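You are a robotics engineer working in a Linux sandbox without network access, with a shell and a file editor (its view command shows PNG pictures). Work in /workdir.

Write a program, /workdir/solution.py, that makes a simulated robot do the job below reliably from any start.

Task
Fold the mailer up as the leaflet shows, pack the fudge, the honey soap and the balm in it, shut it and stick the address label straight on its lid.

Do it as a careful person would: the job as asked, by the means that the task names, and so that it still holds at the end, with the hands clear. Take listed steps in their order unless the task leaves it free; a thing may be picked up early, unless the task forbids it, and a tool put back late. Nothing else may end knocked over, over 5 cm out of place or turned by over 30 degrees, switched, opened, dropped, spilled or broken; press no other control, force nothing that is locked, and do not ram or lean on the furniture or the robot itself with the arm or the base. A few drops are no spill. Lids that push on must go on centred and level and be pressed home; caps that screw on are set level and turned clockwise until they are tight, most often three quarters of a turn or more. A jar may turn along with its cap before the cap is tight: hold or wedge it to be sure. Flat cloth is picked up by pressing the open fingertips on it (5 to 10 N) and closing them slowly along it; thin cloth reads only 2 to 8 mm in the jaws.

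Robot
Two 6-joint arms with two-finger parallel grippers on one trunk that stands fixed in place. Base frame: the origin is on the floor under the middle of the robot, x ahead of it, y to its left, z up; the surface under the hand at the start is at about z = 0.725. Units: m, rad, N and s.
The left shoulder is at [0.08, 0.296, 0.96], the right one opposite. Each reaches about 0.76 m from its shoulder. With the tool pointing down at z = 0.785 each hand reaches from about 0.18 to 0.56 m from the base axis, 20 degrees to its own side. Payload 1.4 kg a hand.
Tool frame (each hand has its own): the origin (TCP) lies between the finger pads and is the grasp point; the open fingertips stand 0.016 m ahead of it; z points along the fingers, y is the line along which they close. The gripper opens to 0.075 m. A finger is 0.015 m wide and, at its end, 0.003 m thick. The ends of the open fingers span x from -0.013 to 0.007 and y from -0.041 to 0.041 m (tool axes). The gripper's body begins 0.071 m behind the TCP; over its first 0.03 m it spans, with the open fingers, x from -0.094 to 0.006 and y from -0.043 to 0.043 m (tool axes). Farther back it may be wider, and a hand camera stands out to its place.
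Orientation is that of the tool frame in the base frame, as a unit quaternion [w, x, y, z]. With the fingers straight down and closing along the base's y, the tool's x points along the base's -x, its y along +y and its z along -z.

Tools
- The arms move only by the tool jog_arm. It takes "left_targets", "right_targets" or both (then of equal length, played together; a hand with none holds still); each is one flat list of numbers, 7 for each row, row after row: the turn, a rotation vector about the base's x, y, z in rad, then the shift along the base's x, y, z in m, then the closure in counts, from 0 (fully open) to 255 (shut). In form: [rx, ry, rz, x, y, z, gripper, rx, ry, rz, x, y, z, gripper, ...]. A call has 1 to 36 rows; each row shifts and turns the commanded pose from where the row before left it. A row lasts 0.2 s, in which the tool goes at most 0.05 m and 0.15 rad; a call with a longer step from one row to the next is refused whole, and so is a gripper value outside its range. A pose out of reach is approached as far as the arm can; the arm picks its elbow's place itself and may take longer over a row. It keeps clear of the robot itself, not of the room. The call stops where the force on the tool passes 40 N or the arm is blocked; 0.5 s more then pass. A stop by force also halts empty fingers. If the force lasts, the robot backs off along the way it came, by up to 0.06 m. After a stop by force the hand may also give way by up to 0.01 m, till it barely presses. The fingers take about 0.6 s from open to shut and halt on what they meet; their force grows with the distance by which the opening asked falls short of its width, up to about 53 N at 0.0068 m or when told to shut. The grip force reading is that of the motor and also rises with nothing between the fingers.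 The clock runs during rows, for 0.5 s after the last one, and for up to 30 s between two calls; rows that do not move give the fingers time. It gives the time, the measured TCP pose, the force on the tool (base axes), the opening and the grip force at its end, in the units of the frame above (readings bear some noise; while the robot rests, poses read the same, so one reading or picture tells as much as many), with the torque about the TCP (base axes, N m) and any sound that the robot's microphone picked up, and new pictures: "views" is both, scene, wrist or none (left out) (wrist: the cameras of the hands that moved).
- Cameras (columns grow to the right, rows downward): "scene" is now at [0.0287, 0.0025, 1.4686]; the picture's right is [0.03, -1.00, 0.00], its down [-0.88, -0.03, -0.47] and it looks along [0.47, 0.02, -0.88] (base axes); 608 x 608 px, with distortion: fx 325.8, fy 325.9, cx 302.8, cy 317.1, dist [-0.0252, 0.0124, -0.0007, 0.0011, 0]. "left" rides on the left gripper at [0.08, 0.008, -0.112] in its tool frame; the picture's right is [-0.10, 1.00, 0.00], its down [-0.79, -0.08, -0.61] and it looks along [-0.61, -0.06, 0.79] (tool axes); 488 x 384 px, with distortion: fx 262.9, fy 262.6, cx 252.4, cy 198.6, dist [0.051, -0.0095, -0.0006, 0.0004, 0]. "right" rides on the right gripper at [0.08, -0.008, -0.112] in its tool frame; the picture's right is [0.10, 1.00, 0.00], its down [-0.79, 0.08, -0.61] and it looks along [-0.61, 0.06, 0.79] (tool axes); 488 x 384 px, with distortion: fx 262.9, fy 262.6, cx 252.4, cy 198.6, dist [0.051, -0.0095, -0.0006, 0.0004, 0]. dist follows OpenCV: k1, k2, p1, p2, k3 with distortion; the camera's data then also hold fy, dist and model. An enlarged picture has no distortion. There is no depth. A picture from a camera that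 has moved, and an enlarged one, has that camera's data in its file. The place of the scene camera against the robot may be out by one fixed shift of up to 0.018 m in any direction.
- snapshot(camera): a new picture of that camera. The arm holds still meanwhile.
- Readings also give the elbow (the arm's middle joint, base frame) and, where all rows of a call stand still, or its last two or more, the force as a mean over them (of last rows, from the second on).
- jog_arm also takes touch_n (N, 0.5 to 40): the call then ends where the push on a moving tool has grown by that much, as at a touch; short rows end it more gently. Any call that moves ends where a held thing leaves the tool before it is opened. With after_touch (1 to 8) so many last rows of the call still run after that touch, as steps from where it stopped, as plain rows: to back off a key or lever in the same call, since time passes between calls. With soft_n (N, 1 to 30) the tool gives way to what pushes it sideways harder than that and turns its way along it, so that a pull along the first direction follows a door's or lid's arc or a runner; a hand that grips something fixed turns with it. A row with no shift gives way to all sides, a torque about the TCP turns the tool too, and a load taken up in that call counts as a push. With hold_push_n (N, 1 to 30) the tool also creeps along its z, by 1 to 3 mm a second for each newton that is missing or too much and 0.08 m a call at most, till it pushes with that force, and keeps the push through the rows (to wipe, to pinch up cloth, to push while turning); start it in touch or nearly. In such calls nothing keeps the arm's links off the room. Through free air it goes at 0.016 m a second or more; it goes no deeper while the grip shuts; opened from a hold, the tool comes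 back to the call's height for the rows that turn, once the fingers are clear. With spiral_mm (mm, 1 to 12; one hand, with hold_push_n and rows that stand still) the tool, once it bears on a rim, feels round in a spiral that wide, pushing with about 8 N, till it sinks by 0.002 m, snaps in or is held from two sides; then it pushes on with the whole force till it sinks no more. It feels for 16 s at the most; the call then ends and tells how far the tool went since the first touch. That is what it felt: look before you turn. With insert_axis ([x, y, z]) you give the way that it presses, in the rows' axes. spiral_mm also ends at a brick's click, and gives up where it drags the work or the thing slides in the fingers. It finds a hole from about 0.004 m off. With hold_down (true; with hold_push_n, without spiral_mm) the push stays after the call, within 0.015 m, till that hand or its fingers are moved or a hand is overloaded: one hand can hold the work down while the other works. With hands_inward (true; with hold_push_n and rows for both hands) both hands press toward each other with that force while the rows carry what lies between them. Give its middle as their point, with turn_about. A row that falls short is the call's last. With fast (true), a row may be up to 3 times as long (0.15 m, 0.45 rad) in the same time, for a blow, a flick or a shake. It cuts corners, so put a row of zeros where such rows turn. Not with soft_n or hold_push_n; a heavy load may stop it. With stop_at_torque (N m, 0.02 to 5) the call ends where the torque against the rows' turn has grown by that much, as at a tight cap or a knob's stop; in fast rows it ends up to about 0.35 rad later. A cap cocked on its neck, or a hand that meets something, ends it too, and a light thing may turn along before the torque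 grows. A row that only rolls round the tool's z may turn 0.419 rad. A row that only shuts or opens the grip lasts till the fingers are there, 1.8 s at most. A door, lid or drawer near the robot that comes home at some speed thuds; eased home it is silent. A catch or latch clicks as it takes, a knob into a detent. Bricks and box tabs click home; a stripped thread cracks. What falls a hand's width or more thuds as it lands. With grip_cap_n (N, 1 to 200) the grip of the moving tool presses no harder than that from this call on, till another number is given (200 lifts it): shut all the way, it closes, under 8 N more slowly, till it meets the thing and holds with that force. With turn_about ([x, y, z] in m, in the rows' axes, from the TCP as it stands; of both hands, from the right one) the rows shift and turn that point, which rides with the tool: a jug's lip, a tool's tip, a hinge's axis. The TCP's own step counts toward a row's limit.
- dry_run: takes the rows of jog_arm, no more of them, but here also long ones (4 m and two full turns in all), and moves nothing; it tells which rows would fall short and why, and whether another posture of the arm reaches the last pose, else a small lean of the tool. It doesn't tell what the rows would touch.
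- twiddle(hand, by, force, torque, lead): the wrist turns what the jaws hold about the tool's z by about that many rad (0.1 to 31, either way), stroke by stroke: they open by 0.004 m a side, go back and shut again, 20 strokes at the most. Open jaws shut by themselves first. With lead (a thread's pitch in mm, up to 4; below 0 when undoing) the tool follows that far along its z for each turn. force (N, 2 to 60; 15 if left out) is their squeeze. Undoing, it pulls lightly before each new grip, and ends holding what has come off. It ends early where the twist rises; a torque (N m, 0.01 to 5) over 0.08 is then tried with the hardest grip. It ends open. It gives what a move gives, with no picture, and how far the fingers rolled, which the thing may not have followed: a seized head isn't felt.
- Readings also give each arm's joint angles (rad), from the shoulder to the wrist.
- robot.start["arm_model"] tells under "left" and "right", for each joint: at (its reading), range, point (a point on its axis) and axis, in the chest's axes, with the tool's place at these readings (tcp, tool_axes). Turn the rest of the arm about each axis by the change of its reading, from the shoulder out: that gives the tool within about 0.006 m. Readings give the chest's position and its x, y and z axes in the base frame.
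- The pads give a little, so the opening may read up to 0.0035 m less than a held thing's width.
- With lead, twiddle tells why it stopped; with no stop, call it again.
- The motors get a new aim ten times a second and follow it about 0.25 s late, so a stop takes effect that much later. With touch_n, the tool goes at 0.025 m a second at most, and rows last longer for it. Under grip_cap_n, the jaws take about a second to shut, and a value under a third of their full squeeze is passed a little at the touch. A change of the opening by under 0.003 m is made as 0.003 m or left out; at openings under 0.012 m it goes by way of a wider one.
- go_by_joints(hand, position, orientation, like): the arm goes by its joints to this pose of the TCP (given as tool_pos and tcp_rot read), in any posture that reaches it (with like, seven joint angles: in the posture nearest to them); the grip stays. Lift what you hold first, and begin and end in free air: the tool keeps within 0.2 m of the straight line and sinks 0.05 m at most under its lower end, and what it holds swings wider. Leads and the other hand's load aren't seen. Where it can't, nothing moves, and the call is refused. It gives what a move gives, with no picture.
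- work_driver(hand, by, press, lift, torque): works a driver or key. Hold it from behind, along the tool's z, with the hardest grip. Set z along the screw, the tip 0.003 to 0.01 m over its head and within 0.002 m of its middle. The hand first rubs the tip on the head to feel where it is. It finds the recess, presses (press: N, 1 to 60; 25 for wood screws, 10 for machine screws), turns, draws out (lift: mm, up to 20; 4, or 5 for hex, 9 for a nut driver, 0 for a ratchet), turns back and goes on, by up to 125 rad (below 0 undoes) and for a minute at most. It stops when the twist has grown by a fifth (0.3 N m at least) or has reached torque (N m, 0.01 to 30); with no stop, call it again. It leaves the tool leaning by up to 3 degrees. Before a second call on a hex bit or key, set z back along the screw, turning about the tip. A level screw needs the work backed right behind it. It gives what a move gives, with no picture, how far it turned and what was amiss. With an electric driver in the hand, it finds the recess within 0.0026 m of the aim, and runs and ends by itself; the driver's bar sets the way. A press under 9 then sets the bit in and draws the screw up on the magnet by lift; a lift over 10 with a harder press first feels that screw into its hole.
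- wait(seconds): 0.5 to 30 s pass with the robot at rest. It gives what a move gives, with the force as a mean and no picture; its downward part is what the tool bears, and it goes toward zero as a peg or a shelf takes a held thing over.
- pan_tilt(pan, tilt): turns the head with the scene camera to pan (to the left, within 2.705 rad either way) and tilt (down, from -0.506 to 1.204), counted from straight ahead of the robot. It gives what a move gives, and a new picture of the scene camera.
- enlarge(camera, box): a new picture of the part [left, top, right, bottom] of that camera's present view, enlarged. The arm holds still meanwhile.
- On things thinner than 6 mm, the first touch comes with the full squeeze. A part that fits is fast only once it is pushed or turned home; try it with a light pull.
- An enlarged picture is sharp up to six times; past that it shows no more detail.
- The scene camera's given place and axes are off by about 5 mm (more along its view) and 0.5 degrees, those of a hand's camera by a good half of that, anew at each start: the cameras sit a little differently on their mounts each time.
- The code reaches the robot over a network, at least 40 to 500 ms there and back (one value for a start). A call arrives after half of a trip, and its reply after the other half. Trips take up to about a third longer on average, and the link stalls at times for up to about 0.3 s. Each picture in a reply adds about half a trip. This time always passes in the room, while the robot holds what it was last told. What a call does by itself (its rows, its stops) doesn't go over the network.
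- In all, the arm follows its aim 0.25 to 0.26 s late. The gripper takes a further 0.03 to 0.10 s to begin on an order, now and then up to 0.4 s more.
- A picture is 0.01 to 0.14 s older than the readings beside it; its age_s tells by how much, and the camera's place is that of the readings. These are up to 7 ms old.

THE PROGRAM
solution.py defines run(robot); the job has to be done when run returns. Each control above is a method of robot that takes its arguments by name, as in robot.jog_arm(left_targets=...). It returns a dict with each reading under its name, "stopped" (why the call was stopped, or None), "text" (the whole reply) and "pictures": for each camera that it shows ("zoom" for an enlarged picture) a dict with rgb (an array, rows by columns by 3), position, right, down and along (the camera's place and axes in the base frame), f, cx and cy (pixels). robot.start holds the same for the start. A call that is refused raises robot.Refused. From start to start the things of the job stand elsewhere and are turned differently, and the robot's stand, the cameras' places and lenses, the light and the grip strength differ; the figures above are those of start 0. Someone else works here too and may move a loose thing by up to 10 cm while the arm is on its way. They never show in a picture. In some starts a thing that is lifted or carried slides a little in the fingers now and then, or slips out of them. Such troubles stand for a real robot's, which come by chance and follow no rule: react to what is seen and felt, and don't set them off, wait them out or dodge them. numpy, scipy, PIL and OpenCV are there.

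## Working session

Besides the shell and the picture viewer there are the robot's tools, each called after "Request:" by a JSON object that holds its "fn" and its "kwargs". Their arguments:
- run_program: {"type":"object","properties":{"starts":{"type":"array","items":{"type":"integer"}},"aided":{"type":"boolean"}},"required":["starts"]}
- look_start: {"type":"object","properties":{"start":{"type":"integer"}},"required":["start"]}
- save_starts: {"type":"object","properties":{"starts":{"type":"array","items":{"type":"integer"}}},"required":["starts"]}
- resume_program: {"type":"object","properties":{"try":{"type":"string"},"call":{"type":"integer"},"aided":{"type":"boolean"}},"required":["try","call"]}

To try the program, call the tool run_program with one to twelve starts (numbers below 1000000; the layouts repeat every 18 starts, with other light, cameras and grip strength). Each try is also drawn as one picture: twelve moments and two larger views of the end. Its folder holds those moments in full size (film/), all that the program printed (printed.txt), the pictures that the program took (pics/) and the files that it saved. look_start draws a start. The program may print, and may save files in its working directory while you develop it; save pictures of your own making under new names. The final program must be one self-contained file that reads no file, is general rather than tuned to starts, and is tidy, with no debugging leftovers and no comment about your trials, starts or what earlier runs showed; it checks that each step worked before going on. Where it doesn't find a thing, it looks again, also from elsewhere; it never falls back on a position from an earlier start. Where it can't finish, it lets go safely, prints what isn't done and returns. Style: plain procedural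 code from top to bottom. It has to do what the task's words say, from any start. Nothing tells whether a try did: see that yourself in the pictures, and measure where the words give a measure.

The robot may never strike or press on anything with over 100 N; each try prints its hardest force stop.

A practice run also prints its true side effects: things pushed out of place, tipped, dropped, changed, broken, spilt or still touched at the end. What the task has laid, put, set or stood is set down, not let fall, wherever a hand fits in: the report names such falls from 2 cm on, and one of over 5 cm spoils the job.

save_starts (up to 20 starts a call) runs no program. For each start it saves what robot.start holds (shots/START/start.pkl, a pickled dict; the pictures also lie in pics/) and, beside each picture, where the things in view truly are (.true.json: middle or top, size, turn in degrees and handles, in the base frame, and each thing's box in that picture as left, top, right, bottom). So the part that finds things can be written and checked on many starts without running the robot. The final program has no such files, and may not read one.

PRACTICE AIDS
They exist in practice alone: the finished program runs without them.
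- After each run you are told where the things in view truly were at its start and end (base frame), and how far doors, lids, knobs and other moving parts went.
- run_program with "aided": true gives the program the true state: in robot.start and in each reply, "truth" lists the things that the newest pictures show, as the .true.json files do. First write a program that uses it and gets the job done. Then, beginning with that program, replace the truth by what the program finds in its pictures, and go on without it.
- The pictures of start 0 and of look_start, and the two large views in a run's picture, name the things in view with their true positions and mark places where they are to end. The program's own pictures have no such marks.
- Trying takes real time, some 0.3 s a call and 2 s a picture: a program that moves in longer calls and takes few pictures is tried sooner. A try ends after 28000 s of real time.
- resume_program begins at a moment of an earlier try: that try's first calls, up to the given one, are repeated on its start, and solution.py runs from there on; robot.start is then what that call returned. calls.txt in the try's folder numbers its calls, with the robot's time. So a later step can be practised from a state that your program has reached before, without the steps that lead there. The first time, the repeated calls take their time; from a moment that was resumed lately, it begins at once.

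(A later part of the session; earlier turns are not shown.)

View /workdir/pics/m.png

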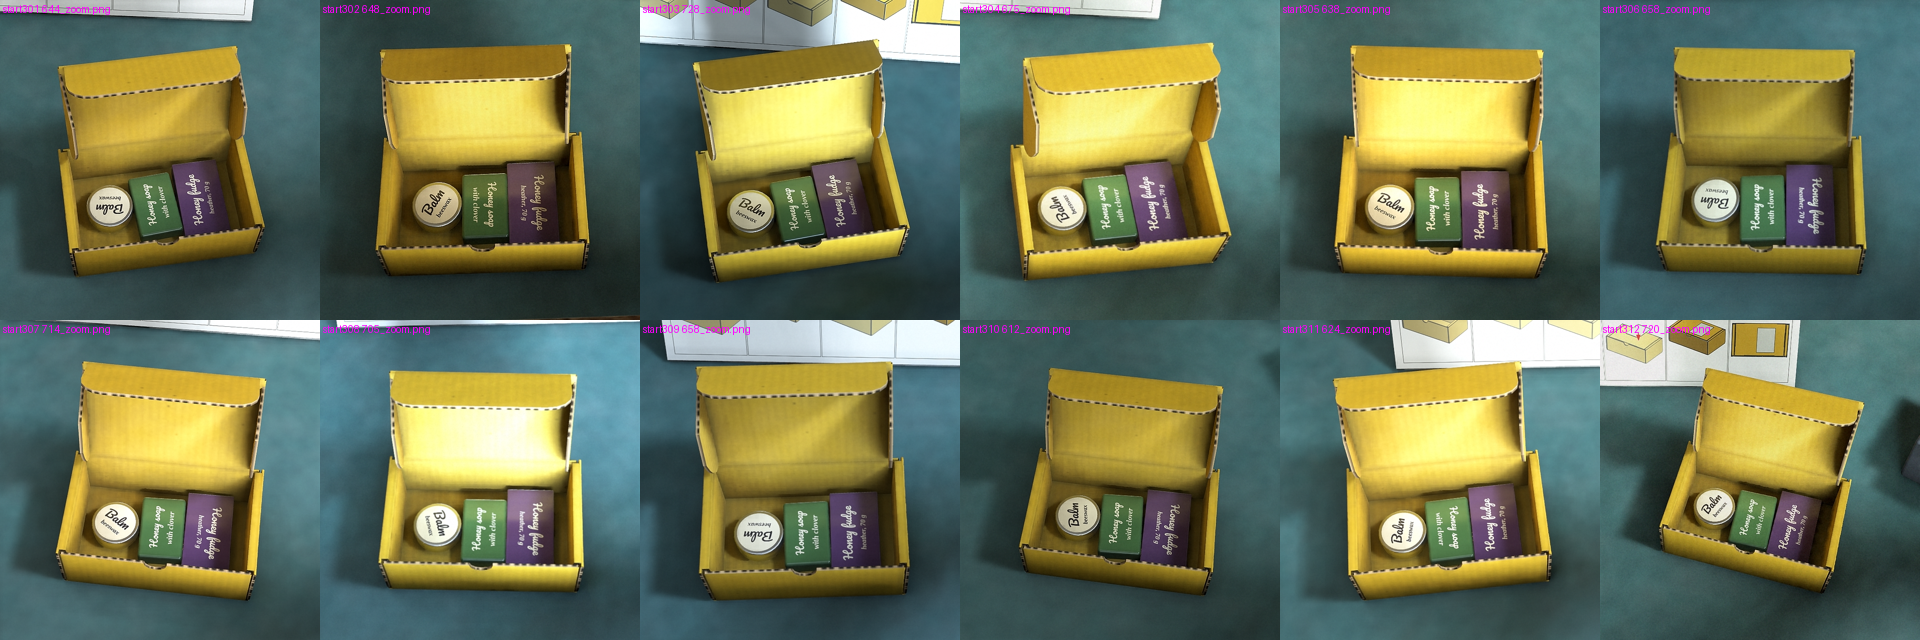

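```bash
cd /workdir && python dev/m.py 4 440 r=164_start306 658_zoom 693_zoom 694_zoom 725_zoom; grep -n "def raise_side" -A34 src/70_fold.py | cut -c1-170
```

```text
4 (1760, 440)
194:def raise_side(side):
195-    """Tilts the mailer by its front wall, sets the fingertips under the side wall and stands that up."""
196-    sign, other = SIGN[side], OTHER[side]
197-
198-    def tilted(angle):
199-        return turn(X, sign * angle, (0, -sign * 93, 0))
200-
201-    def under(tilt, angle, above, r=112, below=0):
202-        a = np.radians(angle)
203-        p = apply(tilted(tilt), (-15, sign * (93.4 + r * np.cos(a)), 1.5 + r * np.sin(a))) - below * Z
204-        return from_side(side, p, -8, above)
205-
206-    go(other, tip(other), S["box"] @ tilted(24) @ S["handle"], speed=50, settle=1)
207-    st("tilted", other)  #D
208-    travel({side: up(60, under(24, 0, 22, 170, 25))}, 0.0)
209-    go(side, under(24, 0, 22, 170, 25), under(24, 0, 22, 112, 25), under(24, 0, 20, 112, 8), speed=100, settle=1)
210-    st("under", side); photo("under")  #D
211-    move({other: [S["box"] @ tilted(12) @ S["handle"], up(2, S["box"] @ S["handle"])],
212-          side: [under(12, 28, 18), under(0, 55, 16)]}, speed=40, settle=1)
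213-    bear_down(other, S["box"] @ S["handle"], 12)
214-    st("lowered", side, other)  #D
215-    for angle in (62, 72):
216-        lead(side, under(0, angle, 15))
217-    S["angles"].update(side_wall(side, 67, 7, 7))
218-    look_at_mailer(side_wall(side, 0.1, 0.1, 0.1))
219-    st("raised", side, other); show()  #D
220-    expect(S["angles"][f"{side} outer"] > 35, f"the {side} side wall did not come up")
221-
222-
223-ROLL = (  # the angles of outer wall, top and inner wall, where on these the fingertips lie, and the hand's place and pitch along the wall
224-    (88, 20, 16, 44, 38, -10, 10), (91, 42, 20, 46, 40, 5, 22), (91, 55, 38, 46, 34, 18, 33), (91, 68, 50, 46, 28, 28, 42),
225-    (91, 78, 66, 46, 25, 33, 47), (91, 77, 86, 46, 22, 33, 49), (90, 72, 102, 46, 21, 31, 51))
226-
227-
228-def side_wall(side, *angles):
```

View /workdir/pics/m.png

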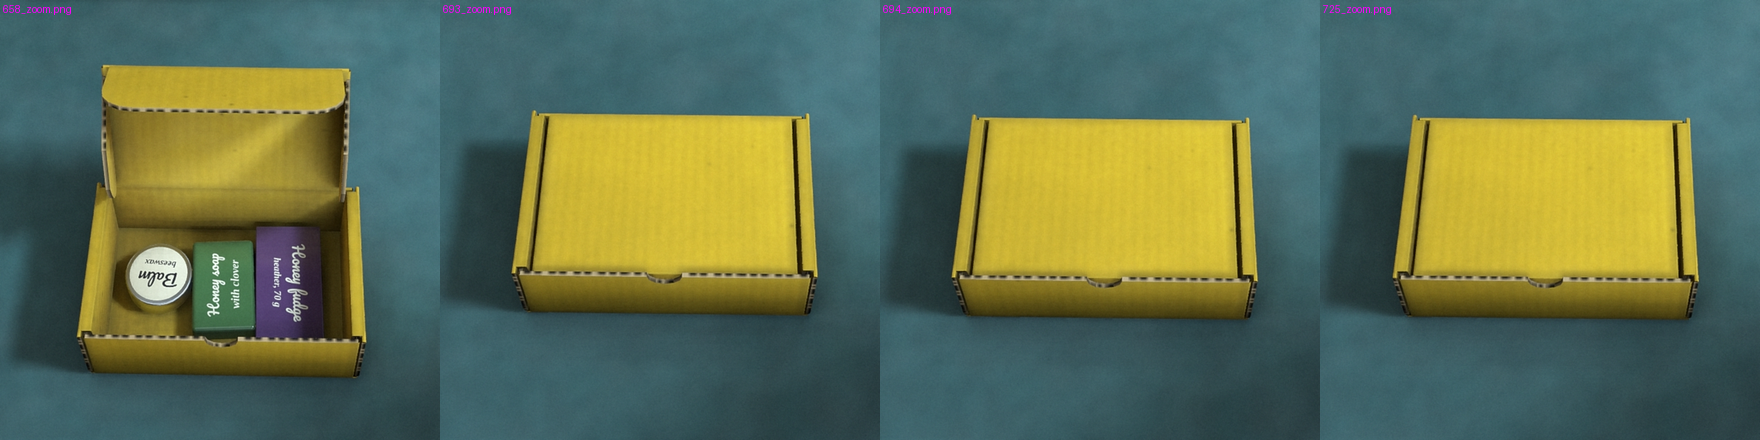

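```bash
cd /workdir && cmp solution.py /tmp/final_164.py && echo same && wc -l solution.py && python -m py_compile solution.py && echo compiled && grep -n -i -E "open\(|pickle|truth|np\.load|imwrite|\.save\(|#D|debug|trial" solution.py | cut -c1-160 | head -20; awk 'length>150' solution.py | wc -l
```

```text
same
2310 solution.py
compiled
0
```

```bash
cd /workdir && grep -n -i -E "\b(start [0-9]|run [0-9]|earlier run|tries|tried|practice|aided)\b" solution.py | cut -c1-170 | head -20; echo ---; head -30 solution.py | cut -c1-170; echo ---; tail -60 solution.py | cut -c1-170
```

```text
637:    """Updates the mailer's pose and creases from the scene camera. Where they fit badly, the other sets of angles are tried too."""
729:        tries = [shift(s * step * axis) for s in (1, -1) for axis in axes] + [turn(Z, s * 1.5 * step) for s in (1, -1) if name != "balm"]
730:        tries += [turn(axis, s * step, hinge) for s in (1, -1) for axis in (Y, Z) if hinge]
732:        while (better := max((rated(best[1] @ D) for D in tries), key=lambda found: found[0]))[0] > best[0] + 1e-4:
1836:    for tries in range(3):
1842:        expect(tries < 2, f"the {name} lies in the lid's way")
2205:    if S["tries"]:
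2230:    expect(S["tries"] > 2 or not open_wings(), "a wing has opened")
2235:    spot = label_on_lid() if S["tries"] else None
2287:    """Does a step; where it fails, lets go, takes stock and tries again."""
2288:    for S["tries"] in range(6):
2290:            if S["tries"]:
---
"""Fold a roll-end mailer, pack it, shut it and label it.

Poses are 4x4 matrices. Lengths are in millimetres and angles in degrees, except at the robot's interface.
The mailer's frame lies under the middle of its floor: u towards the lid, v to the left, w up.
"""
import contextlib
import itertools
import re

import cv2
import numpy as np
from scipy.ndimage import map_coordinates
from scipy.spatial import cKDTree

SIDES = ("left", "right")
SIGN = {"left": 1, "right": -1}
OTHER = {"left": "right", "right": "left"}
TABLE = 725.0
TIP = 16.0
OPEN = 75.0
JOINTS = [0, 1, 3, 4, 5, 6]
STIFFNESS = np.array([500, 500, 350, 18, 13, 11.0])
X, Y, Z = np.eye(3)
S = {}


class Failed(Exception):
    """A step did not work."""


---


TRAY = [
    ("place the mailer for folding", lambda: arrange(tray_steps, (385, 11, 0), most=70)),
    ("raise the front wall", lambda: arranged(raise_front_wall, 385, 11, 0)),
    ("fold the right ears in", lambda: arranged(right_ear_steps, 385, 11, 0)),
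    ("fold the left ears and side wall", lambda: arranged(left_side_steps, 395, 11, 0)),
    ("fold the right side wall", lambda: arranged(right_side_steps, 400, 11, 0)),
]
JOB = [
    ("measure the left arm", lambda: calibrate("left", VIEWS)),
    ("measure the right arm", lambda: calibrate("right", VIEWS)),
    ("make room", get_ready),
    ("raise the back wall", lambda: arranged(back_wall_steps, 315, -14, 3)),
    *TRAY,
    ("place the mailer for packing", get_ready_to_pack),
    ("pack the fudge", lambda: pack("fudge")),
    ("pack the honey soap", lambda: pack("soap")),
    ("pack the balm", lambda: pack("balm")),
    ("fold the tuck flap", lambda: arranged(tuck_steps, 392, 12, 0)),
    ("fold the right wing", lambda: fold_wing_of("right")),
    ("fold the left wing", lambda: fold_wing_of("left")),
    ("shut the lid", shut),
    ("stick the label on", stick_label),
]


def take_stock():
    """Finds the mailer again after a step has failed, with any of its loose panels perhaps otherwise than thought."""
    loose = [name for name in ("back", "lid", "front", "tuck", "left wing", "right wing", "left outer", "right outer") if name not in S["firm"]]
    walls = [side_wall(side, *angles) for side in SIDES if f"{side} inner" not in S["firm"] for angles in ((52, 46, 50), (0.1, 0.1, 0.1))]
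    lids = [{"lid": float(angle)} for angle in range(-40, 31, 10) if angle]
    locate_mailer(*[{name: angle} for name in loose for angle in (0.1, 40.0, 80.0)], *walls, *lids)


def attempt(what, step):
    """Does a step; where it fails, lets go, takes stock and tries again."""
    for S["tries"] in range(6):
        try:
            if S["tries"]:
                retreat()
                take_stock()
            return step()
        except Exception as why:
            print(f"Could not {what}: {why}.")
    raise Failed(what)


def run(robot):
    undone = list(JOB)
    try:
        begin(robot)
        while undone:
            attempt(*undone[0])
            del undone[0]
        print("The mailer is folded, packed, shut and labelled.")
    except Exception as why:
            retreat()
        print(f"Gave up ({why}). Not done: " + ", ".join(what for what, _ in undone) + ".")
```

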